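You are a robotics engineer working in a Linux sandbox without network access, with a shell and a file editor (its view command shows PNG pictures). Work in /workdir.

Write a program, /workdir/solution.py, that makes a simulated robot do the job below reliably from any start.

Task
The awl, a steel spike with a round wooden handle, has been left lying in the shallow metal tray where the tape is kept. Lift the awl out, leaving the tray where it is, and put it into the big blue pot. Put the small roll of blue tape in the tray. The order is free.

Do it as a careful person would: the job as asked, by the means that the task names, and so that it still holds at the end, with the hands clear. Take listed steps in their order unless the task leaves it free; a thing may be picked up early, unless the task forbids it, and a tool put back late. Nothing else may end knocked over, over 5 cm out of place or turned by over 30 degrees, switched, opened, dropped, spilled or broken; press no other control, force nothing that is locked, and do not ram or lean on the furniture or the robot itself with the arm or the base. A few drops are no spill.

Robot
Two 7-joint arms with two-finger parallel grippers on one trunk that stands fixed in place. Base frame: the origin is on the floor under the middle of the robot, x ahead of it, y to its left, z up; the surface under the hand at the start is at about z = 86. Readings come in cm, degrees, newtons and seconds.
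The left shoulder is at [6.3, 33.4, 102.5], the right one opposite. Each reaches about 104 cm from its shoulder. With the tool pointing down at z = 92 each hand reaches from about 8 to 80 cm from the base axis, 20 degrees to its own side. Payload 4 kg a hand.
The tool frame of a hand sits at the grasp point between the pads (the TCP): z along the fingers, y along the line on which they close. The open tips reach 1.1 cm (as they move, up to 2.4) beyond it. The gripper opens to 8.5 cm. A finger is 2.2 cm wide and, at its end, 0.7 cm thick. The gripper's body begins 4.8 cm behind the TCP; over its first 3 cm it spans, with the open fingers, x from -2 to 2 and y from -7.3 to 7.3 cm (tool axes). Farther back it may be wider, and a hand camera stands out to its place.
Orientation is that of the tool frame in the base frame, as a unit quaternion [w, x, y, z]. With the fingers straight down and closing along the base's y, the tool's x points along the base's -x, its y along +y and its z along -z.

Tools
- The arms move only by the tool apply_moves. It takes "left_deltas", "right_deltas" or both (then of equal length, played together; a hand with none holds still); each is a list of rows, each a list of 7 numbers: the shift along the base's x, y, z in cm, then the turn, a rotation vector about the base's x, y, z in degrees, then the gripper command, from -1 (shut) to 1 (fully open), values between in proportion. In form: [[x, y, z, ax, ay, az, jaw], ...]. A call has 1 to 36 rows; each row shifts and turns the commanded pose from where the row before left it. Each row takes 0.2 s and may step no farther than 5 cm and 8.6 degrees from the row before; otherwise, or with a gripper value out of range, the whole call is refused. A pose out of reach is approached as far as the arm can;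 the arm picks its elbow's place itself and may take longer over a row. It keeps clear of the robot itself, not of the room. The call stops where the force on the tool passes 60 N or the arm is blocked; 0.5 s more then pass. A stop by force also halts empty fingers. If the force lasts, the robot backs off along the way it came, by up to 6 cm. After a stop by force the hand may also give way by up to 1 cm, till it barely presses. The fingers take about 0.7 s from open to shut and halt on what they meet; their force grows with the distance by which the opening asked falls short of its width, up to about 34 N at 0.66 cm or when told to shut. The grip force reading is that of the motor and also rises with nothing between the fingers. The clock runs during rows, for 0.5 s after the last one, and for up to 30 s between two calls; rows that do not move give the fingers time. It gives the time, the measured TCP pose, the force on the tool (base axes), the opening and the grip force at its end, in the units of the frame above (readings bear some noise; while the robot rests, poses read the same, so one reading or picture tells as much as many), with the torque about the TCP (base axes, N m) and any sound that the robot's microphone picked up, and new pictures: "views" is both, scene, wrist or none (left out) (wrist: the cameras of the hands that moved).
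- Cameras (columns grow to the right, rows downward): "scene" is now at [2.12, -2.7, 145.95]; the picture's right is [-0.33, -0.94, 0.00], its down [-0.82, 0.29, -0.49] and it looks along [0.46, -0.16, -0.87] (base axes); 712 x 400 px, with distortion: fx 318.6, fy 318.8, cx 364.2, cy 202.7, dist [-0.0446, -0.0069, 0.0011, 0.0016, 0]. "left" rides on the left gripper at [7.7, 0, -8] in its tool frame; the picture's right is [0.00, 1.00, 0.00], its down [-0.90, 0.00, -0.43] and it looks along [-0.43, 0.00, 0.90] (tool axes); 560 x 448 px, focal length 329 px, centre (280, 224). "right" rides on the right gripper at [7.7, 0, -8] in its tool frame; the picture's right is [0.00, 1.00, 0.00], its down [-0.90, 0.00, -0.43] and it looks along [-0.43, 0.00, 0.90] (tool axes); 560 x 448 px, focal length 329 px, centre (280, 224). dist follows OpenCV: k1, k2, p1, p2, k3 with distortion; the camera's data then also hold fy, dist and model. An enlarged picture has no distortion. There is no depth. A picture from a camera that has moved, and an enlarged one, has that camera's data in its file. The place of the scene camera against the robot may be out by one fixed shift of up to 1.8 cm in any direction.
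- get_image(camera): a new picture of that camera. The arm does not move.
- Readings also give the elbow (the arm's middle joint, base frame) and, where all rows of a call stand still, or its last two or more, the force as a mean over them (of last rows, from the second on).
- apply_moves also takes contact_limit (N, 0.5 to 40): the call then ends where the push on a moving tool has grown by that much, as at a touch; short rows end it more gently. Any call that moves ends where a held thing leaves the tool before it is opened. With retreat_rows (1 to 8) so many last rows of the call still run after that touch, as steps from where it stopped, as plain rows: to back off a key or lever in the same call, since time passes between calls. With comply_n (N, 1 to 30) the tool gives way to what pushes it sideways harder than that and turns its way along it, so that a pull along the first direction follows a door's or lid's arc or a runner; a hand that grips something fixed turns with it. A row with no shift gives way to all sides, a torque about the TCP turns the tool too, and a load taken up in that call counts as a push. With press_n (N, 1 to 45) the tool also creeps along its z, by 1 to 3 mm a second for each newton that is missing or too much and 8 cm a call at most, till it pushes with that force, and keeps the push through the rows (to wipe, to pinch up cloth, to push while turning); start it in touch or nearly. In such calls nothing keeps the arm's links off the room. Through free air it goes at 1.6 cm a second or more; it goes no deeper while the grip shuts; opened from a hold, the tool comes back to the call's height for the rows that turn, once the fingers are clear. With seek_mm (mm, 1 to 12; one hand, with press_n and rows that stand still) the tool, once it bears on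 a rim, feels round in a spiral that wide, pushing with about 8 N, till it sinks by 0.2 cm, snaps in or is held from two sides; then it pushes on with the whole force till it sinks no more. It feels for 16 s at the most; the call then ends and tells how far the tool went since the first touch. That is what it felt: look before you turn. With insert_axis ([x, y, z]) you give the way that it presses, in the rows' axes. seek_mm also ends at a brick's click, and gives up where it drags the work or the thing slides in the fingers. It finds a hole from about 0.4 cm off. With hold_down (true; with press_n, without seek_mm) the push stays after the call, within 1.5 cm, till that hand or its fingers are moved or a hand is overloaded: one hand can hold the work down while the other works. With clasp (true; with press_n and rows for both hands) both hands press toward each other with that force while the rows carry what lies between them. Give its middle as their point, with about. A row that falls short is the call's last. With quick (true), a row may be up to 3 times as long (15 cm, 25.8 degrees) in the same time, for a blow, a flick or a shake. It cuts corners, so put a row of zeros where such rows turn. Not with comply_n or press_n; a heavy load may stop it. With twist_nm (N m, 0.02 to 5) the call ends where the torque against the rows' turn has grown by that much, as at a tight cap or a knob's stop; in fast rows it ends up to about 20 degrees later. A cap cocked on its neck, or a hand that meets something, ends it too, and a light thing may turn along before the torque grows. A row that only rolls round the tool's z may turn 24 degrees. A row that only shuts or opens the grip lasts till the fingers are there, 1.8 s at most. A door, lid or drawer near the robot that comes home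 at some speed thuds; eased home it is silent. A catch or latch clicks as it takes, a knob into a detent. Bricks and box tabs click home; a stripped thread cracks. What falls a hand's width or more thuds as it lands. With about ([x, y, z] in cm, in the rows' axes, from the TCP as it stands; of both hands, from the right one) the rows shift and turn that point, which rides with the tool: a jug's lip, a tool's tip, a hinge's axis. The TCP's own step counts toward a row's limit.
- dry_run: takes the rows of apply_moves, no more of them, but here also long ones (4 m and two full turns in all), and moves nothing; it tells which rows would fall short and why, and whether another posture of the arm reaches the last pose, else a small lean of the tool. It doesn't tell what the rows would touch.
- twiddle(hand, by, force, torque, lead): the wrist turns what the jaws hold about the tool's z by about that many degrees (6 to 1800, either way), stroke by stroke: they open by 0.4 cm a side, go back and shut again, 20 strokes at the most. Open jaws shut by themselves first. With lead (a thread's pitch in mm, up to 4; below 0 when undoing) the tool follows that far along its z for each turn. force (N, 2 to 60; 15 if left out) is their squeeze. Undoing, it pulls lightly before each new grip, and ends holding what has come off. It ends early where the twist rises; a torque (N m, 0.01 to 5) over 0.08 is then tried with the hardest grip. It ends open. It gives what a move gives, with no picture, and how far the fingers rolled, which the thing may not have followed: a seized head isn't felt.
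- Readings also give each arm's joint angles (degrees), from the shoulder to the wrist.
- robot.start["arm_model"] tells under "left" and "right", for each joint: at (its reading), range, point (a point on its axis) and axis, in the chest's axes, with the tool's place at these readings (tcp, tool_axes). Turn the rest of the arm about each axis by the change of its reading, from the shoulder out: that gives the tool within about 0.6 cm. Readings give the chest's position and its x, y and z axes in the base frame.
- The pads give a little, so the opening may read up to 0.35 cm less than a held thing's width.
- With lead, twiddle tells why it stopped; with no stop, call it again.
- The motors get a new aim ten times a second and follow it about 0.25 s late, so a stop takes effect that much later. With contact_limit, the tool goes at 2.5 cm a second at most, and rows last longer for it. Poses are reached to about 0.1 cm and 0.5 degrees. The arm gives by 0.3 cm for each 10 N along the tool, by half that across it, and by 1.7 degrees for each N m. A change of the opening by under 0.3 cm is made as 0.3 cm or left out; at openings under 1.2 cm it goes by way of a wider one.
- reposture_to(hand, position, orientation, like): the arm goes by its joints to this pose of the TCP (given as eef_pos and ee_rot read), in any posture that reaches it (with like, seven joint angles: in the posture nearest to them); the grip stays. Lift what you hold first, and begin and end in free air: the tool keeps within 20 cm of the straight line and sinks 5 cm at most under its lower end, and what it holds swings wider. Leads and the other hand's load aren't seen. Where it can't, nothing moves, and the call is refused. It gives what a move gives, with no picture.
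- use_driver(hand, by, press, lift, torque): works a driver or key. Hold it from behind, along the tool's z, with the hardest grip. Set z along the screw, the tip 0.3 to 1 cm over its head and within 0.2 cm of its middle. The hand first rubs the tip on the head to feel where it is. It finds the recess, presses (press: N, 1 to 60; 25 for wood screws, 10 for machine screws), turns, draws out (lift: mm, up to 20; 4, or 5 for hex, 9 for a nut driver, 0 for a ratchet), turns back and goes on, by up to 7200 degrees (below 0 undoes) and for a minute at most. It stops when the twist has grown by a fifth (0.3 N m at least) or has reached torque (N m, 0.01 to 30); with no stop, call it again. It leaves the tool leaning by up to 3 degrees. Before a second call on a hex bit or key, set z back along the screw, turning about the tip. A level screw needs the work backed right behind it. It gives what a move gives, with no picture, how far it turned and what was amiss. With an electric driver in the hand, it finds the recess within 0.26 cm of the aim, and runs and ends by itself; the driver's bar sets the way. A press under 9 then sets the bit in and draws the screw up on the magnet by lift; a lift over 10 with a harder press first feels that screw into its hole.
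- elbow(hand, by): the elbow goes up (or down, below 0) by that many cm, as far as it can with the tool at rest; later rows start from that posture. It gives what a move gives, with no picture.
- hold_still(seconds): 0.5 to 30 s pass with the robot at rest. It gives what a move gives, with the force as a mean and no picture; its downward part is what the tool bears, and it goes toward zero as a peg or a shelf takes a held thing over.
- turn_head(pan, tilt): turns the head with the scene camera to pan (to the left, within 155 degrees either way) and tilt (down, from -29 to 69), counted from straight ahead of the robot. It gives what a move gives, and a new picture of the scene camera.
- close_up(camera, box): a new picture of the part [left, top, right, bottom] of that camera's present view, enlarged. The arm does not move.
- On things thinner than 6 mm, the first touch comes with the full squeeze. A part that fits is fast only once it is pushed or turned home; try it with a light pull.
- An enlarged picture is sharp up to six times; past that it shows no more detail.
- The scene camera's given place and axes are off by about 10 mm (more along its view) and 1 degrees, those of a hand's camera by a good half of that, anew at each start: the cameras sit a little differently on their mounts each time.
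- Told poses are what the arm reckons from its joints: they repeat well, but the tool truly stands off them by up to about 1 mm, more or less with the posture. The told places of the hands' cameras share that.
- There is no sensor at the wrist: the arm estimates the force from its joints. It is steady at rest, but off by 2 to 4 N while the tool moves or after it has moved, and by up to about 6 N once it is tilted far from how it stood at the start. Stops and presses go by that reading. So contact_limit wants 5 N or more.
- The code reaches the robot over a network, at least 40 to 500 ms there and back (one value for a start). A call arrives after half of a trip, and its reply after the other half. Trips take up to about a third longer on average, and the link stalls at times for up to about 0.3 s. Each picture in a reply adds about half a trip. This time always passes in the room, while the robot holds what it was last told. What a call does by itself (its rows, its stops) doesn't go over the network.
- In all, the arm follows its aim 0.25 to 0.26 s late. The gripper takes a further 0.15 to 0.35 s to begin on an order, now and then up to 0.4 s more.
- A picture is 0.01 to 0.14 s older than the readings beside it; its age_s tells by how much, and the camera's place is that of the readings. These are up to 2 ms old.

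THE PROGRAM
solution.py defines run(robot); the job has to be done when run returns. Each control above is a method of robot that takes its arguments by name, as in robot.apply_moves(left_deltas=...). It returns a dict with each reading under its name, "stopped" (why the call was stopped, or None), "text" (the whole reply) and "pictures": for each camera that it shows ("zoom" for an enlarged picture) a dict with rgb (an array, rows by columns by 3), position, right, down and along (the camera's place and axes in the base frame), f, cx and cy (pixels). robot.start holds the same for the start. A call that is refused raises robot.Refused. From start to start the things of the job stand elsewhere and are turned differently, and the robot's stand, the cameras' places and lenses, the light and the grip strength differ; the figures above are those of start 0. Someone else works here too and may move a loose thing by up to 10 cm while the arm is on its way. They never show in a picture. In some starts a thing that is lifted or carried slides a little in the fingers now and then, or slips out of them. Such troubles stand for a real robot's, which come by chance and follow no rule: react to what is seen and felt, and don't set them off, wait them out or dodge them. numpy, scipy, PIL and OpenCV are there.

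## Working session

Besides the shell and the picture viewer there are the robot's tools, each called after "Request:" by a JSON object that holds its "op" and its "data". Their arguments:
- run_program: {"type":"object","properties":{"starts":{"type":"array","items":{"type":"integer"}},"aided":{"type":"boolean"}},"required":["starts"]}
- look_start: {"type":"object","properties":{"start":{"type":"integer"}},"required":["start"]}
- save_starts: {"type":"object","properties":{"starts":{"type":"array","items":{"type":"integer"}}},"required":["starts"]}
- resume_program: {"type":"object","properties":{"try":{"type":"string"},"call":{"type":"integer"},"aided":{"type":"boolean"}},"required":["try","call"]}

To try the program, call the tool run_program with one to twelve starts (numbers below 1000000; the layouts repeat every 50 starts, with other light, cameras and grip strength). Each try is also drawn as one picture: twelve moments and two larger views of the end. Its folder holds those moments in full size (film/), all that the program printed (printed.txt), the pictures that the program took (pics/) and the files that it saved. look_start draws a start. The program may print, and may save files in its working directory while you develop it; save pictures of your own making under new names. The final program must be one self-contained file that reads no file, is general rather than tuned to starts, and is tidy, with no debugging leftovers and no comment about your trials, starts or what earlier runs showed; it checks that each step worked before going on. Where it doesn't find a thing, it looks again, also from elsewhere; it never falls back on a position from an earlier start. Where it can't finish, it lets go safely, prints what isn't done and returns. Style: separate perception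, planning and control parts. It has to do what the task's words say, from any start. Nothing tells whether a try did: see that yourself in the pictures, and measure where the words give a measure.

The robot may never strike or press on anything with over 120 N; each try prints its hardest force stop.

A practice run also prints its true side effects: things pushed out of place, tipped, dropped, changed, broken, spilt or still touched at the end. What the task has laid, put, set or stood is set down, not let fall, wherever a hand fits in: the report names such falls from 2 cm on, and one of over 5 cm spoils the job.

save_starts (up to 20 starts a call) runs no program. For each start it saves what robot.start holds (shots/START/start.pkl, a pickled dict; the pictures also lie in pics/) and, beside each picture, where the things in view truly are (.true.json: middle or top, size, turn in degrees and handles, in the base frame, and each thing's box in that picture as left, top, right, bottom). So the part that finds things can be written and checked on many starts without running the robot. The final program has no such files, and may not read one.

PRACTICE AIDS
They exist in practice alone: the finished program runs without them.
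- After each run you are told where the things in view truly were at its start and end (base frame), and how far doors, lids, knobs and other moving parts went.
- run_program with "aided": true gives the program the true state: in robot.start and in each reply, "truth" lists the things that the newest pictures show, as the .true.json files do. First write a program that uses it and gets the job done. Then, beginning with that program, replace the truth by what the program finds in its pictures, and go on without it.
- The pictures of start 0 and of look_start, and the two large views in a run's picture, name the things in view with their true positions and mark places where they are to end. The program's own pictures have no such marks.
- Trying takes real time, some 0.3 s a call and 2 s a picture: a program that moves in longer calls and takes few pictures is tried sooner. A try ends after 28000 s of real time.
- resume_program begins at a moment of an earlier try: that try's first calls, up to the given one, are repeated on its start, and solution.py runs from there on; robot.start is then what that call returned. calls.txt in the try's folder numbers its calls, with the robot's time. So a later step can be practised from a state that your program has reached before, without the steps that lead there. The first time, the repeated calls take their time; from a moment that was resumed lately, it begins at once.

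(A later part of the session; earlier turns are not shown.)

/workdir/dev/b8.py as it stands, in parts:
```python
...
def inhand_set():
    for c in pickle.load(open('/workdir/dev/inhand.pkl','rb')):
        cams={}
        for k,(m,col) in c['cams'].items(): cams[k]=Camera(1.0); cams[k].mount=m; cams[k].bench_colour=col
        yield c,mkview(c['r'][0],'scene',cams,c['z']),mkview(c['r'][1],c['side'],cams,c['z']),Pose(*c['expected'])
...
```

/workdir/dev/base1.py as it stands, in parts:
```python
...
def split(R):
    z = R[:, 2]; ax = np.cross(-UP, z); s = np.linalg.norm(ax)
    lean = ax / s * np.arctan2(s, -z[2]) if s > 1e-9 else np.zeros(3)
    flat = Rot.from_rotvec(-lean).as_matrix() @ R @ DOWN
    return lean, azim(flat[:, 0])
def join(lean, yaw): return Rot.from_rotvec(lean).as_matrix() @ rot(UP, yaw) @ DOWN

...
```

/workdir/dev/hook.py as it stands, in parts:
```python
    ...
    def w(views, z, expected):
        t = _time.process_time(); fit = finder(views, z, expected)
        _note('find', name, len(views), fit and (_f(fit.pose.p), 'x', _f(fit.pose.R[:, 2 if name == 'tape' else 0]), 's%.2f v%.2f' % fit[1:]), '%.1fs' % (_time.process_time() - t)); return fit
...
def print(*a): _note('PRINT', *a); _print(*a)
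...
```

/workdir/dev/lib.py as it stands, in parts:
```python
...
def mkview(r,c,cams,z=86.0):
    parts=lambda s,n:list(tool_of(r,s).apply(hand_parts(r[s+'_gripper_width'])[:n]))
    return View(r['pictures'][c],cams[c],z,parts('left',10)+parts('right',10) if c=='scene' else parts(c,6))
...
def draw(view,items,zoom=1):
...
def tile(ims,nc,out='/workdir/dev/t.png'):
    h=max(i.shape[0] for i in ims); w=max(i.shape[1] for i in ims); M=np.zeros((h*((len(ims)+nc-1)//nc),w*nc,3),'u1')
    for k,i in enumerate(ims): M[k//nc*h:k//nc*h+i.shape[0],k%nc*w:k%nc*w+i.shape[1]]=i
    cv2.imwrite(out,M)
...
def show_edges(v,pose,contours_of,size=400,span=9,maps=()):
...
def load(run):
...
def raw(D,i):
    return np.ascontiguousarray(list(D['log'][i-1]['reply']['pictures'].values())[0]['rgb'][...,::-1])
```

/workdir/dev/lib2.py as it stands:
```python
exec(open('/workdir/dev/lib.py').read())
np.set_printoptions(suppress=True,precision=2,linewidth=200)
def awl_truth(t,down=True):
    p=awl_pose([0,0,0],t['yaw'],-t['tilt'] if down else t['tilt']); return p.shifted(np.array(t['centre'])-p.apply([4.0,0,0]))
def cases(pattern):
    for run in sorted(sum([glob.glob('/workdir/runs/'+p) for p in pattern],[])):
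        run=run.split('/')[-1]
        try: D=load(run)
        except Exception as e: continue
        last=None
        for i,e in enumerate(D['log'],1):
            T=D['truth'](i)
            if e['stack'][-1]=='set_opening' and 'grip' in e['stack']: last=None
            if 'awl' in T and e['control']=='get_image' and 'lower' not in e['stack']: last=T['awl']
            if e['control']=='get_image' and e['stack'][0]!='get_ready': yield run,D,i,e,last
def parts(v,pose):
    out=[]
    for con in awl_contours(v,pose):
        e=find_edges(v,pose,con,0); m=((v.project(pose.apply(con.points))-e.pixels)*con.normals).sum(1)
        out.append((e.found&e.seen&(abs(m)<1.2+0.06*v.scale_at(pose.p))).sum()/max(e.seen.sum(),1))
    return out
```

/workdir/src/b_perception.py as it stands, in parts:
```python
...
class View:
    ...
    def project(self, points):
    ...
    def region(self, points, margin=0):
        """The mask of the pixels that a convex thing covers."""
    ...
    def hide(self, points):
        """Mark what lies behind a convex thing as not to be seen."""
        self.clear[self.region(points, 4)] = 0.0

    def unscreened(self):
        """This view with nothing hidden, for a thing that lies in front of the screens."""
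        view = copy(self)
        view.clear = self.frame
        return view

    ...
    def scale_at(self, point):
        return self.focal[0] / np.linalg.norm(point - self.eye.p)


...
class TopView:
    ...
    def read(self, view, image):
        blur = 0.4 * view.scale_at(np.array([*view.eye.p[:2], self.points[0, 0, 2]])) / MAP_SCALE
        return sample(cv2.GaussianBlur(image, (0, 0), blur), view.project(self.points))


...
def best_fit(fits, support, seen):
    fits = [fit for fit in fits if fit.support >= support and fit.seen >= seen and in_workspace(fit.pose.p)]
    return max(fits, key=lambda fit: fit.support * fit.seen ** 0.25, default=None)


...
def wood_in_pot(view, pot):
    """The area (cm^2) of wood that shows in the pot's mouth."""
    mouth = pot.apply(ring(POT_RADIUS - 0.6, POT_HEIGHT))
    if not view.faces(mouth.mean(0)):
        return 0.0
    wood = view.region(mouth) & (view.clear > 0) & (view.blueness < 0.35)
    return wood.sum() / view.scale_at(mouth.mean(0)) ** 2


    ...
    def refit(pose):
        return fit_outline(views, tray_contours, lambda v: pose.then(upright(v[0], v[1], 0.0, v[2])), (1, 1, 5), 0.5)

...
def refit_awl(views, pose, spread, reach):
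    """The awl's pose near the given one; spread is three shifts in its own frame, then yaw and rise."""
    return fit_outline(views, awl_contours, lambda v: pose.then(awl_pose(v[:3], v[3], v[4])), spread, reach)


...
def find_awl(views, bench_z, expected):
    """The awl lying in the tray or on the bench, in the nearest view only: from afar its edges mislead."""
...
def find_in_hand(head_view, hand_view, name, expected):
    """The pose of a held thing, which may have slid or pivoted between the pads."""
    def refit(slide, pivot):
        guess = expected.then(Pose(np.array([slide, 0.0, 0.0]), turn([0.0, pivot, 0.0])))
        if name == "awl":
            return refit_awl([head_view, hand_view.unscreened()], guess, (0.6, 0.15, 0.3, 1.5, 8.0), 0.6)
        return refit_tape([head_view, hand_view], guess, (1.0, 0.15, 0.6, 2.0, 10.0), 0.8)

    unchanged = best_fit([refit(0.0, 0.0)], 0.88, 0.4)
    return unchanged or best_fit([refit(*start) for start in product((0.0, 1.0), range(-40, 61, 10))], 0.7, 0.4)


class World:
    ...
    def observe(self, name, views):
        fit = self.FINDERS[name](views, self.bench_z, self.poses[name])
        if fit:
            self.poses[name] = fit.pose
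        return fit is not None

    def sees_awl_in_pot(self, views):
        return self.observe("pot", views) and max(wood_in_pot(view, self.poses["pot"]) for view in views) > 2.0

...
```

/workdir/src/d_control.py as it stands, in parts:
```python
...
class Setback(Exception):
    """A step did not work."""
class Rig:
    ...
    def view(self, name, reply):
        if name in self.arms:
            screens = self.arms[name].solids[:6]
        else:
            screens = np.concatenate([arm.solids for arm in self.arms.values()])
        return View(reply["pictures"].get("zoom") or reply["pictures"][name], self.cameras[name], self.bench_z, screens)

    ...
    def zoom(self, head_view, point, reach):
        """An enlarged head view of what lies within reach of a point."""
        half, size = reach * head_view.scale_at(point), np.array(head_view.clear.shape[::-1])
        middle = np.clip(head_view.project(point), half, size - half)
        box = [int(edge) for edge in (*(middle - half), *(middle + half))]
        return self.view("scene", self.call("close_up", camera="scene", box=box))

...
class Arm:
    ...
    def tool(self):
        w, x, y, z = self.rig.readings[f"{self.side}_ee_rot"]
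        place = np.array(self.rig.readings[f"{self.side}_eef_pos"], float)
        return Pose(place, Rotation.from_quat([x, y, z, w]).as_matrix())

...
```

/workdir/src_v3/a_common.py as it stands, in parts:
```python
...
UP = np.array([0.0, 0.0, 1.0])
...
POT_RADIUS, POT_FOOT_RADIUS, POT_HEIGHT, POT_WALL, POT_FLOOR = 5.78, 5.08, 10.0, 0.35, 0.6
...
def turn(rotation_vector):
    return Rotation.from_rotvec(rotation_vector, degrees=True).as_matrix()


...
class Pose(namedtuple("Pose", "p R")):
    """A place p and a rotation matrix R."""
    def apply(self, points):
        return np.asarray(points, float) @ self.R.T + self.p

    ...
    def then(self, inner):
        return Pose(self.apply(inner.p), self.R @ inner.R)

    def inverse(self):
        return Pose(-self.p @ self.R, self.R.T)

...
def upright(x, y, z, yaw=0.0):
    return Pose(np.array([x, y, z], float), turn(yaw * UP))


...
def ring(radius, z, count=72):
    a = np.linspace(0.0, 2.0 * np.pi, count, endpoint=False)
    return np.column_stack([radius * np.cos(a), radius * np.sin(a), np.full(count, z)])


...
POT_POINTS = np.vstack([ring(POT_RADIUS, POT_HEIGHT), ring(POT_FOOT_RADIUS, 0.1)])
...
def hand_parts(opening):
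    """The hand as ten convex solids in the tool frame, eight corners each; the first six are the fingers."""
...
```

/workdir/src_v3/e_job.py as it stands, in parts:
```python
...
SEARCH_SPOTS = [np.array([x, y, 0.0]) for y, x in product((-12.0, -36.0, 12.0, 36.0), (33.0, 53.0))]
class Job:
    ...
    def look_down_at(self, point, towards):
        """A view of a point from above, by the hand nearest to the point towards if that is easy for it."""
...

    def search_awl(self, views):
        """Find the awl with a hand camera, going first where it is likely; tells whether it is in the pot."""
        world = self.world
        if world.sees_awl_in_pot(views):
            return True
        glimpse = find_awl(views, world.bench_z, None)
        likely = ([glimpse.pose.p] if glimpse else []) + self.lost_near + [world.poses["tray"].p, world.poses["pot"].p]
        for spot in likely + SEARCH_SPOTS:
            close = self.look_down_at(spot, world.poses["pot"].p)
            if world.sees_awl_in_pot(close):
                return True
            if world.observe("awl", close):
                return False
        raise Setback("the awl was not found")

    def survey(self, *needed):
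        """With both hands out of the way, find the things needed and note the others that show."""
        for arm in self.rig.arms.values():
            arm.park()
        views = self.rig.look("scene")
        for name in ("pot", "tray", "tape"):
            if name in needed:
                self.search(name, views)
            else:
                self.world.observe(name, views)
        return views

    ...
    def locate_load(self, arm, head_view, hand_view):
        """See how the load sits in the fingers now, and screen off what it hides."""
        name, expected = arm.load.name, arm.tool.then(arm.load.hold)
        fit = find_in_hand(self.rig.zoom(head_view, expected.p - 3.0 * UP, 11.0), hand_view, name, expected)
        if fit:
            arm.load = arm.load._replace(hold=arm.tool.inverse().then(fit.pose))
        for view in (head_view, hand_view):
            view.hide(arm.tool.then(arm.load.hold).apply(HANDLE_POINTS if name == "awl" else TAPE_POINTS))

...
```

```bash
cd /workdir && python3 dev/show.py 014_start101 26 130 | cut -c1-250 | grep -v "look right$\|look scene$" | head -100
```

```text
27 look right [awl [39.6, 2.0, 88.1] -91.0 11] [pot [38.8, -35.2, 91.0] 116.0 0] [tape [35.1, 19.2, 86.9] -106.0 0] [tray [39.0, 5.0, 87.1] -90.0 0]
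       find awl 2 ([39.67, 6.04, 87.64], 'x', [-0.02, -0.99, 0.15], 's0.94 v1.00') 0.0s
28 apply_mov take>grip>move t44.8 r [39.7  6.3 92. ] w3.33 F[-1  1  0] q[49 42 -9 70 13 79 29] 
29 apply_mov take>grip>feel_towards t47.1 r [39.7  6.4 89. ] w3.33 F[1 1 1] q[49 44 -9 72 14 75 28] 
30 apply_mov take>grip>set_opening t49.0 r [39.7  6.4 89. ] w2.55 F[0 1 1] q[49 44 -9 72 13 75 28] 
31 apply_mov take>move t51.3 r [39.6  6.4 93.9] w2.55 F[-1 -2 -2] q[49 41 -9 68 13 82 29] 
33 apply_mov set_down>move t57.7 r [ 38.7 -32.4 109.4] w2.55 F[-4  0 -2] q[-34  15  -1  99 -37  96 130] 
34 look scene [awl [38.9, -31.1, 103.8] -72.0 83] [tray [39.0, 5.1, 87.1] -90.0 0]
       in hand awl None
       find pot 2 ([38.76, -35.25, 86.03], 'x', [1.0, 0.0, 0.0], 's0.94 v1.00') 0.0s
37 apply_mov set_down>lower>move t61.2 r [ 38.9 -32.3 109.4] w2.55 F[-4 -1 -2] q[-34  15  -1  99 -37  95 130] 
38 apply_mov set_down>lower>feel_towards t66.8 r [ 38.8 -32.2 100. ] w2.55 F[-4 -2 -2] q[-33  22   1 109 -38  83 141] 
39 look scene [awl [39.0, -30.9, 94.5] -67.0 84]
       in hand awl None
       find pot 2 ([38.83, -35.24, 86.03], 'x', [1.0, 0.0, 0.0], 's0.91 v0.64') 0.0s
42 apply_mov set_down>lower>feel_towards t71.4 r [ 38.9 -32.7  98.7] w2.55 F[-4  0 -1] q[-34  23   1 110 -38  81 143] stopped in row 6 (right hand): the force on the tool changed by as much as was asked; the commanded pose now lies on the row's line,
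43 apply_mov set_down>move t73.8 r [ 38.8 -32.7 109.4] w2.55 F[-4  1 -3] q[-34  15   1  98 -37  96 130] 
45 apply_mov set_down>move t76.1 r [ 38.8 -32.3 109.5] w2.55 F[-4  0 -3] q[-34  15   1  99 -38  96 131] 
46 look scene [awl [39.0, -31.0, 103.9] -69.0 84]
       in hand awl None
       find pot 2 ([38.76, -35.25, 86.03], 'x', [1.0, 0.0, 0.0], 's0.96 v1.00') 0.0s
49 apply_mov set_down>lower>move t79.7 r [ 38.7 -32.3 109.5] w2.55 F[-4 -1 -4] q[-33  15   1  99 -38  96 130] 
50 apply_mov set_down>lower>feel_towards t85.3 r [ 38.8 -32.3  99.8] w2.55 F[-4  0 -1] q[-34  22   0 109 -38  82 141] 
51 look scene [awl [38.9, -31.0, 94.3] -74.0 84]
52 look right [awl [38.9, -31.0, 94.3] -73.0 84]
       in hand awl None
       find pot 2 ([38.82, -35.26, 86.03], 'x', [1.0, 0.0, 0.0], 's0.94 v0.63') 0.0s
54 apply_mov set_down>lower>feel_towards t90.0 r [ 38.8 -32.8  98.7] w2.55 F[-5  0 -1] q[-34  23   0 110 -38  81 143] stopped in row 5 (right hand): the force on the tool changed by as much as was asked; the commanded pose now lies on the row's line,
55 apply_mov set_down>move t92.4 r [ 38.7 -32.7 109.5] w2.55 F[-3  0 -4] q[-35  15   0  99 -38  96 131] 
57 apply_mov set_down>move t94.8 r [ 38.8 -32.4 109.5] w2.55 F[-4 -2 -3] q[-34  14   0  99 -38  96 130] 
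58 look scene [awl [39.0, -31.1, 103.9] -73.0 83]
       in hand awl None
       find pot 2 ([38.75, -35.25, 86.03], 'x', [1.0, 0.0, 0.0], 's0.96 v1.00') 0.0s
61 apply_mov set_down>lower>move t98.3 r [ 38.8 -32.4 109.5] w2.55 F[-4  0 -1] q[-34  15   0  99 -38  96 130] 
62 apply_mov set_down>lower>feel_towards t103.9 r [ 38.8 -32.3  99.8] w2.55 F[-4  0 -1] q[-34  22  -1 109 -38  82 140] 
63 look scene [awl [38.9, -31.1, 94.3] -74.0 83]
64 look right [awl [38.9, -31.1, 94.3] -73.0 83]
       in hand awl None
       find pot 2 ([38.83, -35.26, 86.03], 'x', [1.0, 0.0, 0.0], 's0.93 v0.63') 0.0s
66 apply_mov set_down>lower>feel_towards t108.4 r [ 38.8 -32.7  98.7] w2.55 F[-3 -1 -2] q[-35  23  -1 110 -38  80 142] stopped in row 5 (right hand): the force on the tool changed by as much as was asked; the commanded pose now lies on the row's line
67 apply_mov set_down>move t110.8 r [ 38.8 -32.7 109.5] w2.52 F[-2 -1 -4] q[-35  15  -1  99 -37  96 130] 
69 apply_mov set_down>move t113.2 r [ 38.9 -32.3 109.4] w2.52 F[-5 -1 -2] q[-35  15  -1  99 -38  96 130] 
70 look scene [awl [38.9, -31.0, 103.6] -94.0 84]
       in hand awl None
       find pot 2 ([38.75, -35.24, 86.03], 'x', [1.0, 0.0, 0.0], 's0.93 v1.00') 0.0s
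73 apply_mov set_down>lower>move t116.6 r [ 38.7 -32.4 109.4] w2.52 F[-2 -1 -3] q[-35  15  -1  99 -37  96 130] 
74 apply_mov set_down>lower>feel_towards t122.2 r [ 38.7 -32.3 100. ] w2.52 F[-4  0  0] q[-35  22  -2 109 -37  82 140] 
75 look scene [awl [38.7, -31.0, 94.3] -95.0 84]
76 look right [awl [38.7, -31.0, 94.3] -94.0 84]
       in hand awl None
       find pot 2 ([38.86, -35.3, 86.03], 'x', [1.0, 0.0, 0.0], 's0.94 v0.63') 0.0s
78 apply_mov set_down>lower>feel_towards t126.6 r [ 38.7 -32.7  98.9] w2.52 F[-4 -1 -3] q[-36  23  -2 110 -37  81 141] stopped in row 5 (right hand): the force on the tool changed by as much as was asked; the commanded pose now lies on the row's line
79 apply_mov set_down>move t129.0 r [ 38.7 -32.8 109.5] w2.52 F[-5  1 -3] q[-36  15  -2  99 -37  96 130] 
81 apply_mov set_down>move t131.3 r [ 38.8 -32.4 109.5] w2.52 F[-4 -2 -2] q[-36  15  -2  99 -37  95 130] 
82 look scene [awl [38.8, -31.1, 103.7] -94.0 83]
       in hand awl None
       find pot 2 ([38.75, -35.24, 86.03], 'x', [1.0, 0.0, 0.0], 's0.91 v1.00') 0.0s
85 apply_mov set_down>lower>move t134.9 r [ 38.8 -32.3 109.4] w2.52 F[-4 -1 -2] q[-36  15  -2  99 -37  95 130] 
86 apply_mov set_down>lower>feel_towards t140.4 r [ 38.7 -32.3  99.8] w2.52 F[-2  0 -1] q[-36  22  -2 109 -38  82 140] 
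87 look scene [awl [38.8, -31.0, 94.1] -94.0 84]
       in hand awl None
       find pot 2 ([38.85, -35.26, 86.03], 'x', [1.0, 0.0, 0.0], 's0.92 v0.63') 0.0s
90 apply_mov set_down>lower>feel_towards t144.7 r [ 38.9 -32.6  98.9] w2.52 F[-3 -1 -1] q[-36  23  -2 109 -37  81 141] stopped in row 5 (right hand): the force on the tool changed by as much as was asked; the commanded pose now lies on the row's line
91 apply_mov set_down>move t147.1 r [ 38.8 -32.6 109.5] w2.48 F[-2 -1 -3] q[-37  15  -3  98 -37  96 130] 
93 apply_mov set_down>move t149.5 r [ 38.9 -32.3 109.4] w2.48 F[-4 -2 -2] q[-36  15  -3  99 -37  95 130] 
94 look scene [awl [38.8, -31.0, 103.4] -94.0 84]
95 look right [awl [38.8, -31.0, 103.5] -94.0 84]
96 look scene [awl [38.8, -31.0, 103.4] -94.0 84]
       in hand awl None
       find pot 2 ([38.76, -35.25, 86.03], 'x', [1.0, 0.0, 0.0], 's0.92 v1.00') 0.0s
97 apply_mov set_down>lower>move t153.0 r [ 38.9 -32.4 109.4] w2.48 F[-4 -2 -3] q[-36  15  -3  99 -37  95 130] 
98 apply_mov set_down>lower>feel_towards t158.6 r [ 38.8 -32.4 100. ] w2.48 F[-5 -1 -2] q[-36  22  -3 109 -37  82 140] 
99 look scene [awl [38.8, -31.1, 94.1] -94.0 84]
       in hand awl None
       find pot 2 ([38.84, -35.27, 86.03], 'x', [1.0, 0.0, 0.0], 's0.94 v0.64') 0.0s
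102 apply_mov set_down>lower>feel_towards t162.9 r [ 38.8 -32.6  99.1] w2.48 F[-5 -1  0] q[-37  23  -3 109 -37  81 141] stopped in row 5 (right hand): the force on the tool changed by as much as was asked; the commanded pose now lies on the row's lin
103 apply_mov set_down>move t165.1 r [ 38.8 -32.7 109.5] w2.48 F[-4 -1 -1] q[-37  15  -4  98 -37  96 130] 
       PRINT Trying again: the awl would not go into the pot.
104 apply_mov put_back>move t173.1 r [ 38.8 -32.4 109.4] w2.48 F[-4  0 -2] q[-37  15  -4  99 -37  95 129] 
105 apply_mov put_back>move t181.1 r [39.7  6.4 93.8] w2.48 F[ 0 -2  0] q[ 47  42 -13  68  16  82  27] 
106 apply_mov put_back>move t182.4 r [39.7  6.4 91.5] w2.48 F[0 0 2] q[ 47  43 -13  70  16  79  26] 
107 apply_mov put_back>feel_towards t184.5 r [39.6  6.4 90.2] w2.45 F[ 0 -1  2] q[ 47  44 -13  71  16  77  26] stopped in row 6 (right hand): the force on the tool changed by as much as was asked; the commanded pose now lies on the row's line, as far
108 apply_mov put_back>release>set_opening t186.3 r [39.6  6.4 90.2] w3.47 F[ 1 -1  2] q[ 47  44 -13  71  16  77  26] 
109 apply_mov park>travel>rise>move t188.7 r [ 39.7   6.4 103. ] w3.47 F[-1 -1 -3] q[ 40  31 -17  69   9  81  32] 
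111 apply_mov park>travel>move t192.8 r [ 30.  -44.  113.9] w8.53 F[ 0  1 -3] q[-4 -8 17 96  2 92 71] 
112 look scene [awl [39.4, 1.3, 88.2] -92.0 11]
       find pot 1 ([38.77, -35.26, 86.03], 'x', [1.0, 0.0, 0.0], 's0.95 v1.00') 0.0s
       find tray 1 ([39.05, 5.1, 86.03], 'x', [-0.01, 1.0, 0.0], 's0.81 v1.00') 0.0s
       find tape 1 ([35.06, 19.22, 87.12], 'x', [0.03, 0.0, 1.0], 's1.00 v1.00') 0.0s
       find pot 1 ([38.77, -35.26, 86.03], 'x', [1.0, 0.0, 0.0], 's0.95 v1.00') 0.0s
114 apply_mov search_awl>look_down_at>bring_up>travel>move t198.7 r [ 39.7   5.5 108.9] w8.53 F[-1  0 -1] q[ 38  30 -20  61  10  91  43] 
       find pot 1 None 0.0s
       find awl 1 ([39.62, 5.38, 87.89], 'x', [-0.04, -0.99, 0.16], 's0.95 v1.00') 1.4s
117 apply_mov take>hover>bring_up>travel>move t203.0 r [ 39.7   5.7 103.1] w8.53 F[ 0  0 -1] q[ 39  30 -18  71   9  80  32] 
       find awl 2 ([39.62, 5.4, 87.91], 'x', [-0.04, -0.99, 0.16], 's0.95 v1.00') 0.0s
       find tray 2 ([39.02, 5.03, 86.03], 'x', [0.0, 1.0, 0.0], 's0.87 v1.00') 0.0s
121 apply_mov take>hover>move t206.7 r [39.7  5.8 92.6] w3.33 F[-2 -1  1] q[ 48  43 -12  69  15  82  26] 
       find awl 2 ([39.62, 5.4, 87.81], 'x', [-0.03, -0.99, 0.13], 's0.95 v1.00') 0.0s
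124 apply_mov take>grip>move t208.6 r [39.5  5.8 92. ] w3.33 F[ 1 -1  1] q[ 48  43 -12  70  15  81  27] 
125 apply_mov take>grip>feel_towards t211.0 r [39.6  5.7 89.1] w3.33 F[ 1 -1  1] q[ 48  44 -12  72  16  77  26] 
```

```bash
cd /workdir && cat > dev/c1.py <<'E'
exec(open('/workdir/dev/lib2.py').read())
D=load('014_start70'); v=D['view'](19)
pot=upright(34.19,-19.04,85.99)
print(wood_in_pot(v,pot))
im=raw(D,19).copy()
mouth=pot.apply(ring(POT_RADIUS-0.6,POT_HEIGHT)); w=v.region(mouth)&(v.clear>0)&(v.blueness<0.35)
im2=im.copy(); im2[w]=(0,0,255)
D2=load('014_start101')
tile([im,im2,raw(D2,35),cv2.resize(raw(D2,36),(448,448))],2)
E
OMP_NUM_THREADS=1 python3 dev/c1.py
```

```text
7.916710213385145
```

View /workdir/dev/t.png

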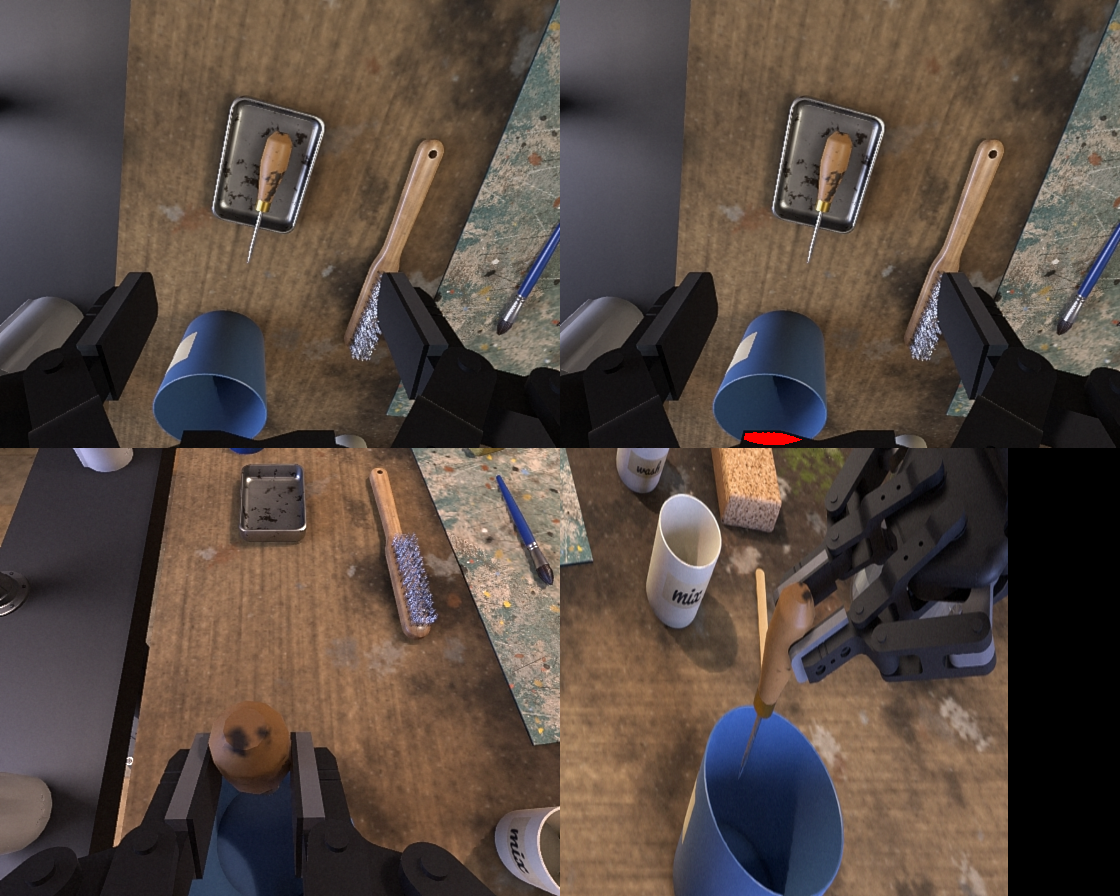

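```bash
cd /workdir && cat dev/b7.py dev/b8.py; cat > dev/c2.py <<'E'
exec(open('/workdir/dev/lib2.py').read())
D=load('014_start101')
ims=[]
for i in (34,39):
    t=D['truth'](i)['awl']; print(t)
    hv=D['view'](i+1); zv=D['view'](i+2); tool=D['tool'](i,'right')
    pose=awl_truth(t)
    print('hold',tool.inverse().then(pose))
    for views in ([zv],[hv.unscreened()],[zv,hv.unscreened()]):
        f=refit_awl(views,pose,(0.6,0.15,0.3,1.5,8.0),0.6); print(len(views),f.pose.p-pose.p,f.pose.R[:,0],f.support,f.seen)
    print(np.round(parts(zv,f.pose),2),np.round(parts(hv.unscreened(),f.pose),2))
    ims+=show_edges(zv,f.pose,awl_contours,420)+show_edges(hv.unscreened(),f.pose,awl_contours,420,span=5)
D=load('014_start70'); v=D['view'](19); tool=D['tool'](19,'right')
v.hide(tool.apply(hand_parts(8.5)[6])); ims.append(np.ascontiguousarray(draw(v,[])[28:,70:490])*2//1)
tile(ims,3)
E
OMP_NUM_THREADS=1 python3 dev/c2.py
```

```text
# build the in-hand test set
exec(open('/workdir/dev/lib2.py').read())
out=[]
for run in sorted(glob.glob('/workdir/runs/01[0-9]_*')):
    run=run.split('/')[-1]
    try: D=load(run)
    except Exception: continue
    for i,e in enumerate(D['log'],1):
        if e['control']!='close_up' or e['stack'][0]!='awl_into_pot': continue
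        sd=D['log'][i-2]['args']['camera']
        T=None
        for k in (i-2,i-1,i): T=T or D['truth'](k).get('awl')
        if not T: continue
        g=max(k for k,x in enumerate(D['log'][:i],1) if 'grip' in x['stack'] and 'set_opening' in x['stack'])
        t0=next(D['truth'](k)['awl'] for k in range(g,0,-1) if 'awl' in D['truth'](k))
        n=[x for k,x in D['notes'] if k<=g and x.startswith('find awl') and 'None' not in x][-1]
        p,_,d=eval(n[n.index('('):n.rindex(')')+1])[:3]
        P0=awl_pose(p,azimuth(d),np.degrees(np.arcsin(d[2]))); P0.p[2]=87.3 if t0['centre'][2]<87.2 else 87.7 if t0['centre'][2]<88.5 else p[2]
        hold=D['tool'](g,sd).inverse().then(P0); hold=hold.shifted([0,-hold.p[1],0]); ax=unit(hold.R[:,0]*[1,0,1]); ay=np.array([0,np.sign(hold.R[1,1]),0.]); hold=Pose(hold.p,np.column_stack([ax,ay,np.cross(ax,ay)]))
        r=[]
        for k in (i,i-1):
            x=D['log'][k-1]; rd=dict(x['readings']); pic=x['reply']['pictures']; rd['pictures']={'scene':pic['zoom']} if k==i else pic; r.append(rd)
        out.append(dict(run=run,i=i,side=sd,r=r,cams={c:(v.mount,v.bench_colour) for c,v in D['cams'].items()},z=D['z'],expected=tuple(D['tool'](i,sd).then(hold)),truth=T))
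pickle.dump(out,open('/workdir/dev/inhand.pkl','wb')); print(len(out))
exec(open('/workdir/dev/lib2.py').read())
def inhand_set():
    for c in pickle.load(open('/workdir/dev/inhand.pkl','rb')):
        cams={}
        for k,(m,col) in c['cams'].items(): cams[k]=Camera(1.0); cams[k].mount=m; cams[k].bench_colour=col
        yield c,mkview(c['r'][0],'scene',cams,c['z']),mkview(c['r'][1],c['side'],cams,c['z']),Pose(*c['expected'])
def evaluate(perturb=((0,0),),show=0.45):
    E=[];S=[];t=time.time()
    for c,head,hand,exp in inhand_set():
        for slide,pivot in perturb:
            f=find_in_hand(head,hand,'awl',exp.then(Pose(np.array([slide,0,0.]),turn([0,pivot,0]))))
            e=np.linalg.norm(f.pose.apply([4,0,0])-c['truth']['centre']) if f else 9
            E.append(e); S.append(f.support if f else 0)
            if e>show: print('  ',c['run'],c['i'],slide,pivot,'err %.2f'%e,f and ('s%.2f'%f.support,turn_vector(exp.inverse().then(f.pose).R).round(),exp.local(f.pose.p)),'prior err %.2f'%np.linalg.norm(exp.apply([4,0,0])-c['truth']['centre']))
    E=np.array(E); print('n',len(E),'err pct50/90/max',np.percentile(E,[50,90,100]),'bad',(E>show).sum(),'support pct 0/10/50',np.percentile(S,[0,10,50]),'%.1fs each'%((time.time()-t)/len(E)))
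if __name__=='__main__' and len(sys.argv)>1: evaluate()
{'name': 'awl', 'centre': [38.9, -31.1, 103.8], 'size': [13.6, 2.6, 2.6], 'yaw': -72.0, 'tilt': 83, 'foot_top_z': [96.9, 110.7]}
hold Pose(p=array([0.03, 0.06, 2.42]), R=array([[-0.8 ,  0.21, -0.55],
       [ 0.04,  0.95,  0.31],
       [ 0.59,  0.22, -0.77]]))
1 [ 0.03 -0.1   0.09] [ 0.05 -0.11 -0.99] 0.825 0.6593406593406593
1 [ 0.01 -0.05 -0.02] [ 0.04 -0.11 -0.99] 0.8085106382978723 1.0
2 [ 0.04 -0.08  0.12] [ 0.04 -0.11 -0.99] 0.8199233716475096 1.0
[0.88 1.   0.91 1.   0.42 0.92] [0.82 1.   0.86 1.   0.8  1.  ]
{'name': 'awl', 'centre': [39.0, -30.9, 94.5], 'size': [13.6, 2.6, 2.6], 'yaw': -67.0, 'tilt': 84, 'foot_top_z': [87.5, 101.4]}
hold Pose(p=array([0.05, 0.02, 2.3 ]), R=array([[-0.8 ,  0.26, -0.55],
       [ 0.04,  0.92,  0.39],
       [ 0.6 ,  0.29, -0.74]]))
1 [ 0.   -0.02  0.02] [ 0.04 -0.1  -0.99] 0.46153846153846156 0.6536312849162011
1 [0.   0.   0.03] [ 0.03 -0.1  -0.99] 0.8865248226950354 1.0
2 [ 0.   -0.    0.06] [ 0.03 -0.1  -0.99] 0.6968503937007874 1.0
[1.   0.42 0.   0.   1.   0.25] [0.9  1.   0.86 1.   0.85 1.  ]
```

View /workdir/dev/t.png

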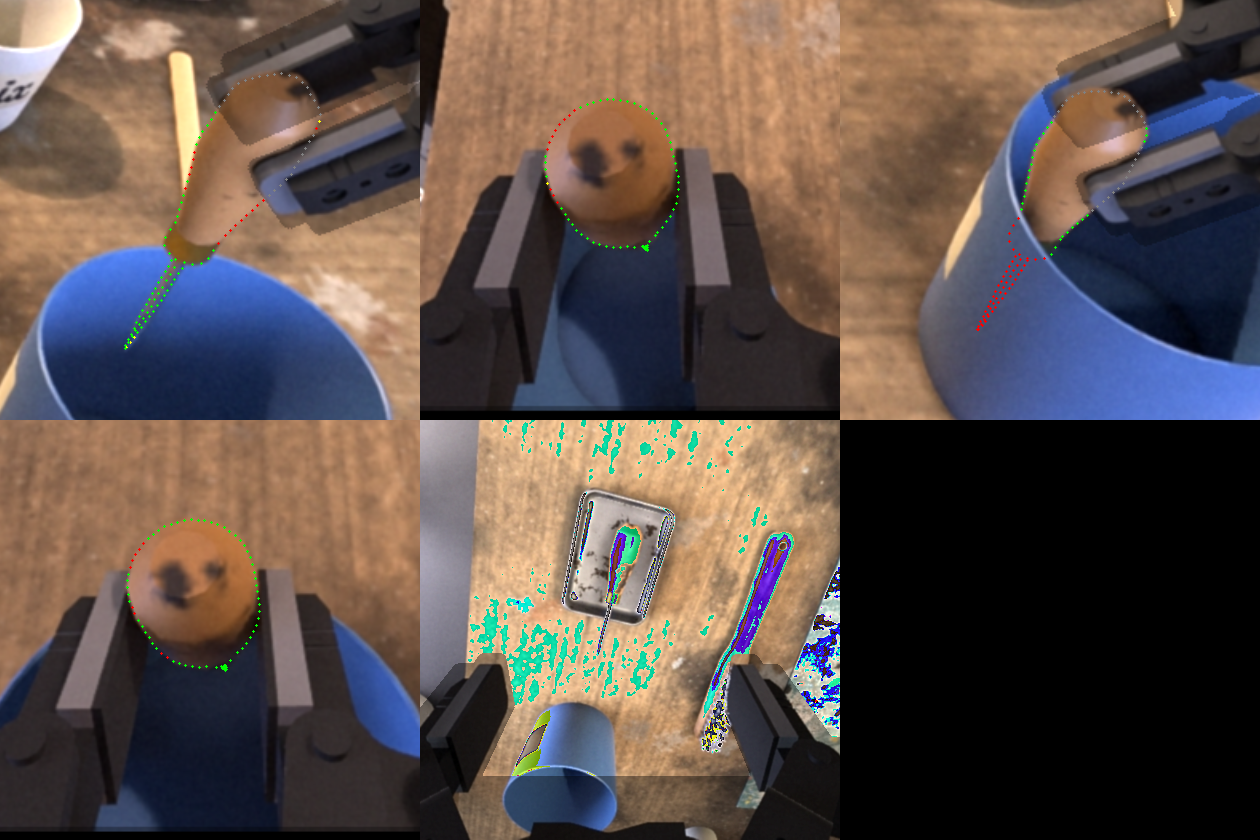

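```bash
cd /workdir && cat > dev/c3.py <<'E'
exec(open('/workdir/dev/lib2.py').read())
D=load('014_start70'); v=D['view'](19); tool=D['tool'](19,'right')
print(tool.inverse().then(v.eye)); print(v.project(tool.apply(hand_parts(8.5)[6])).round())
print('body rgb',v.rgb[440,200],v.camera.bench_colour,v.blueness[440,200],v.lightness[440,200])
# wood in pot statistics
for run,D,i,e,last in cases(['01[1-4]_*']):
    if e['stack'][0]=='awl_into_pot' and e['stack'][1]=='look_down_at':
        T=D['truth'](i); v=D['view'](i); pot=upright(*T['slop pot']['centre'][:2],86)
        mouth=pot.apply(ring(POT_RADIUS-0.6,POT_HEIGHT)); m=v.region(mouth); w=m&(v.clear>0)&(v.blueness<0.35); s=v.scale_at(mouth.mean(0))**2
        print(run[-3:],'%.1f %.1f %.1f c%.2f'%(w.sum()/s,(w&(v.lightness>-1.0)).sum()/s,(w&(v.blueness<0.1)).sum()/s,v.clear[m].mean()),end=' | ')
E
OMP_NUM_THREADS=1 python3 dev/c3.py
```

```text
Pose(p=array([ 7.69,  0.28, -9.09]), R=array([[ 0.01, -0.9 , -0.43],
       [ 1.  ,  0.  ,  0.01],
       [-0.01, -0.43,  0.9 ]]))
[[  86.  499.]
 [ 441.  498.]
 [  35.  388.]
 [ 485.  388.]
 [ -24.  750.]
 [ 533.  744.]
 [-176.  670.]
 [ 662.  663.]]
body rgb [14.95 11.39 11.89] [105.68  84.67  64.39] 0.19391179 -1.3721676
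t18 9.7 9.5 7.4 c1.00 | t19 10.4 10.3 8.8 c1.00 | t20 10.6 10.4 9.2 c1.00 | t21 11.5 10.9 10.2 c1.00 | t22 10.9 10.3 9.5 c1.00 | t23 10.9 10.2 9.5 c1.00 | t24 10.9 10.7 9.5 c1.00 | t25 10.5 10.4 8.3 c1.00 | t26 9.8 9.6 8.0 c1.00 | t27 9.6 9.4 8.5 c1.00 | t28 10.6 10.4 8.8 c1.00 | t29 9.9 9.5 8.0 c1.00 | t50 10.1 9.8 7.8 c1.00 | t52 9.9 9.7 8.9 c1.00 | t53 10.2 9.9 8.6 c1.00 | t54 10.5 10.2 9.1 c1.00 | t55 10.1 9.9 8.5 c1.00 | t57 10.7 10.2 9.1 c1.00 | t58 11.0 10.1 8.7 c1.00 | t59 12.0 12.0 10.9 c1.00 | t60 10.1 9.9 8.4 c1.00 | t61 9.9 9.4 7.5 c1.00 | t62 9.9 9.4 8.2 c1.00 | t63 10.8 9.9 9.4 c1.00 | t64 10.5 10.1 8.8 c1.00 | t65 10.7 10.0 8.7 c1.00 | t66 10.4 9.9 8.7 c1.00 | t67 10.1 9.9 8.4 c1.00 | t68 9.7 9.7 8.1 c1.00 | t69 10.1 9.8 8.6 c1.00 | 100 10.2 9.5 7.8 c1.00 | 101 10.1 10.0 8.3 c1.00 | t71 10.6 10.3 9.3 c1.00 | t72 10.9 10.1 9.5 c1.00 | t73 10.8 10.1 9.6 c1.00 | t74 10.2 9.8 8.5 c1.00 | t75 9.8 9.5 7.6 c1.00 | t76 10.0 9.6 8.5 c1.00 | t77 9.3 9.0 7.6 c1.00 | t78 10.5 9.7 9.0 c1.00 | t79 9.7 9.4 8.1 c1.00 | 
```

```bash
cd /workdir && python3 - <<'E'
def rep(p,a,b):
    s=open(p).read(); assert s.count(a)==1,(p,a); open(p,'w').write(s.replace(a,b))
B,C,D,J='src/b_perception.py','src/c_planning.py','src/d_control.py','src/e_job.py'
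rep(B,'''    wood = view.region(mouth) & (view.clear > 0) & (view.blueness < 0.35)
    return wood.sum() / view.scale_at(mouth.mean(0)) ** 2
''','''    wood = view.region(mouth) & (view.clear > 0) & (view.blueness < 0.35) & (view.lightness > -1.0)
    return wood.sum() / view.scale_at(mouth.mean(0)) ** 2


def hide_behind_pot(view, pot):
    """Mark what the pot's near wall covers as not to be seen."""
    mouth = view.region(pot.apply(ring(POT_RADIUS - POT_WALL, POT_HEIGHT)))
    view.clear[view.region(pot.apply(POT_POINTS)) & ~mouth] = 0.0
''')
rep(B,'''    def refit(slide, pivot):
        guess = expected.then(Pose(np.array([slide, 0.0, 0.0]), turn([0.0, pivot, 0.0])))
''','''    def refit(slide, sag, pivot):
        guess = expected.then(Pose(np.array([slide, 0.0, -sag]), turn([0.0, pivot, 0.0])))
''')
rep(B,'''    unchanged = best_fit([refit(0.0, 0.0)], 0.88, 0.4)
    return unchanged or best_fit([refit(*start) for start in product((0.0, 1.0), range(-40, 61, 10))], 0.7, 0.4)
''','''    changes = product((0.0, 1.0), (0.0, 1.2), range(-40, 61, 10))
    return best_fit([refit(0.0, 0.0, 0.0)], 0.88, 0.4) or best_fit((refit(*change) for change in changes), 0.7, 0.4)
''')
rep(J,'''        fit = find_in_hand(self.rig.zoom(head_view, expected.p - 3.0 * UP, 11.0), hand_view, name, expected)
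''','''        close = self.rig.zoom(head_view, expected.p - 3.0 * UP, 11.0)
        if name == "awl":
            hide_behind_pot(close, self.world.poses["pot"])
        fit = find_in_hand(close, hand_view, name, expected)
''')
s=open(J).read()
old=s[s.index("    def search_awl(self"):s.index("    def survey(self")]
new='''    def search_awl(self, views):
        """Find the awl from above, going first where the head's views hint at it; tells whether it is in the pot."""
        world = self.world
        glimpse, in_pot = find_awl(views, world.bench_z, None), world.sees_awl_in_pot(views)
        pot, tray = world.poses["pot"].p, world.poses["tray"].p
        hints = ([pot] if in_pot else []) + ([glimpse.pose.p] if glimpse else [])
        for spot in hints + self.lost_near + [tray, pot] + SEARCH_SPOTS:
            close = self.look_down_at(spot, pot)
            if spot is pot and world.sees_awl_in_pot(close):
                return True
            if world.observe("awl", close):
                return False
        raise Setback("the awl was not found")

'''
open(J,'w').write(s.replace(old,new))
s=open('dev/b7.py').read()
s=s.replace("truth=T))","truth=T,pot=next(D['truth'](k)['slop pot']['centre'] for k in range(i,0,-1) if 'slop pot' in D['truth'](k))))")
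open('dev/b7.py','w').write(s)
s=open('dev/b8.py').read()
s=s.replace("        yield c,mkview(c['r'][0],'scene',cams,c['z']),","        hv=mkview(c['r'][0],'scene',cams,c['z']); hide_behind_pot(hv,upright(*c['pot'][:2],c['z']))\n        yield c,hv,")
open('dev/b8.py','w').write(s)
E
export OMP_NUM_THREADS=1; time python3 dev/b7.py; time python3 dev/b8.py x
```

```text
116
n 116 err pct50/90/max [0.17 0.26 0.43] bad 0 support pct 0/10/50 [0.81 0.85 0.91] 1.2s each
real	0m4.583s
user	0m1.527s
sys	0m1.863s

real	2m22.451s
user	2m21.048s
sys	0m0.204s
```

```bash
cd /workdir && cat > dev/c4.py <<'E'
import sys; part=int(sys.argv[1]); sys.argv=sys.argv[:1]
exec(open('/workdir/dev/b8.py').read())
rng=np.random.default_rng(part); E=[];S=[]
for k,(c,head,hand,exp) in enumerate(inhand_set()):
    if k%2!=part or k>=104: continue
    f0=find_in_hand(head,hand,'awl',exp)
    for _ in range(2):
        sl,sag,pv=rng.uniform(-0.3,1.5),rng.uniform(0,1.8),rng.uniform(-15,50)
        ch=Pose(np.array([sl,0,-sag]),turn([0,pv,0]))
        f=find_in_hand(head,hand,'awl',f0.pose.then(ch.inverse()))
        e=np.linalg.norm(f.pose.apply([10.8,0,0])-f0.pose.apply([10.8,0,0])) if f else 9
        E.append(e)
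        if e>0.6: print(c['run'],c['i'],np.round([sl,sag,pv],1),'tip err %.2f'%e,f and 's%.2f vs %.2f'%(f.support,f0.support),flush=True)
E=np.array(E); print(len(E),np.percentile(E,[50,90,100]))
E
export OMP_NUM_THREADS=1; (python3 dev/c4.py 0 > /tmp/c40.txt & python3 dev/c4.py 1 > /tmp/c41.txt; wait); cat /tmp/c40.txt /tmp/c41.txt
```

```text
012_start59 75 [ 0.6  1.8 35.4] tip err 1.63 s0.73 vs 0.81
104 [0.02 0.08 1.63]
012_start55 81 [ 1.4  1.4 36.4] tip err 0.83 s0.87 vs 0.95
104 [0.02 0.11 0.83]
```

```bash
cd /workdir && cat > dev/low.py <<'E'
import pickle,glob,sys,numpy as np,collections
G=collections.defaultdict(list)
for run in sorted(sum([glob.glob(f'/workdir/runs/{a}*') for a in sys.argv[1:]],[])):
    try: D=pickle.load(open(run+'/log.pkl','rb'))
    except: continue
    seen=set()
    for n,t in D['notes']:
        if t.startswith(('find','in hand')):
            st=D['log'][n-1]['stack']; key=(' '.join(t.split()[:3]),st[0][:4]+'>'+'>'.join(s for s in st[1:] if s in('survey','hover','lower','search_awl','look_down_at','follow')))
            s=-1 if 'None' in t else float(t.split("'s")[1][:4]); v=-1 if 'None' in t else float(t.split("'s")[1][6:10])
            if (key,s) not in seen: G[key].append((s,v,run.split('/')[-1].replace('_start','/'),n))
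            seen.add((key,s))
for k,v in sorted(G.items()):
    good=sorted(x for x in v if x[0]>0); bad=[x[2:] for x in v if x[0]<0]
    print(k,len(v),'none',len(bad),bad[:2],'low',[(x[0],x[2],x[3]) for x in good[:3]],'minseen',min([x[1] for x in good],default=0))
E
python3 dev/low.py 011 013 014
```

```text
Traceback (most recent call last):
  File "/workdir/dev/low.py", line 10, in <module>
    s=-1 if 'None' in t else float(t.split("'s")[1][:4]); v=-1 if 'None' in t else float(t.split("'s")[1][6:10])
                             ~~~~~^^^^^^^^^^^^^^^^^^^^^^
ValueError: could not convert string to float: 'hift'
```

```bash
cd /workdir && sed -i "s/t.split(\"'s\")\[1\]/t.split(\"'s\")[-1]/g" dev/low.py && python3 dev/low.py 011 013 014
```

```text
('find awl 1', 'awl_>search_awl>look_down_at') 38 none 0 [] low [(0.78, '011/22', 19), (0.87, '011/24', 40), (0.87, '013/64', 40)] minseen 0.95
('find awl 2', 'awl_>hover>follow') 74 none 0 [] low [(0.72, '011/26', 27), (0.76, '011/26', 40), (0.76, '011/28', 23)] minseen 0.81
('find pot 1', 'awl_>look_down_at') 33 none 0 [] low [(0.84, '013/65', 48), (0.91, '014/77', 48), (0.92, '011/27', 48)] minseen 1.0
('find pot 1', 'awl_>search_awl>look_down_at') 37 none 23 [('011/18', 19), ('011/21', 19)] low [(0.87, '011/29', 19), (0.88, '014/101', 137), (0.93, '011/20', 19)] minseen 0.3
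('find pot 1', 'awl_>survey') 39 none 0 [] low [(0.91, '011/26', 16), (0.91, '014/77', 16), (0.92, '014/70', 16)] minseen 1.0
('find pot 1', 'tape>survey') 38 none 0 [] low [(0.89, '014/77', 51), (0.9, '014/70', 158), (0.91, '014/77', 70)] minseen 1.0
('find pot 2', 'awl_>lower>follow') 63 none 0 [] low [(0.83, '013/69', 41), (0.87, '011/27', 41), (0.88, '011/19', 41)] minseen 0.52
('find tape 1', 'awl_>survey') 34 none 0 [] low [(0.99, '011/28', 16), (1.0, '011/18', 16), (1.0, '011/19', 16)] minseen 1.0
('find tape 1', 'tape>look_down_at') 33 none 0 [] low [(0.82, '011/27', 107), (0.82, '014/76', 76), (0.84, '011/19', 76)] minseen 1.0
('find tape 1', 'tape>survey') 34 none 0 [] low [(1.0, '011/18', 53), (1.0, '011/19', 51), (1.0, '011/20', 51)] minseen 1.0
('find tape 2', 'tape>hover>follow') 71 none 3 [('011/18', 61), ('011/28', 59)] low [(0.75, '014/100', 59), (0.8, '011/21', 59), (0.93, '011/27', 59)] minseen 0.73
('find tray 1', 'awl_>survey') 38 none 0 [] low [(0.7, '013/65', 16), (0.72, '014/100', 16), (0.72, '014/76', 16)] minseen 1.0
('find tray 1', 'tape>look_down_at') 33 none 0 [] low [(0.85, '014/76', 76), (0.9, '011/22', 103), (0.9, '014/73', 85)] minseen 1.0
('find tray 1', 'tape>survey') 37 none 0 [] low [(0.71, '014/76', 51), (0.74, '014/100', 51), (0.78, '011/29', 51)] minseen 1.0
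('find tray 2', 'awl_>hover>follow') 39 none 0 [] low [(0.8, '014/76', 23), (0.82, '011/18', 25), (0.82, '011/21', 23)] minseen 1.0
('find tray 2', 'tape>hover>follow') 46 none 0 [] low [(0.74, '011/28', 55), (0.74, '014/100', 64), (0.74, '014/76', 55)] minseen 1.0
('find tray 2', 'tape>lower>follow') 44 none 1 [('014/79', 68)] low [(0.63, '014/79', 74), (0.68, '013/68', 104), (0.7, '014/100', 77)] minseen 0.48
('in hand awl', 'awl_>lower>follow') 65 none 1 [('014/101', 36)] low [(0.81, '013/66', 36), (0.83, '011/23', 41), (0.83, '013/65', 36)] minseen 0.86
('in hand tape', 'tape>lower>follow') 41 none 0 [] low [(0.94, '014/79', 68), (0.95, '014/70', 115), (0.95, '014/79', 74)] minseen 0.78
```

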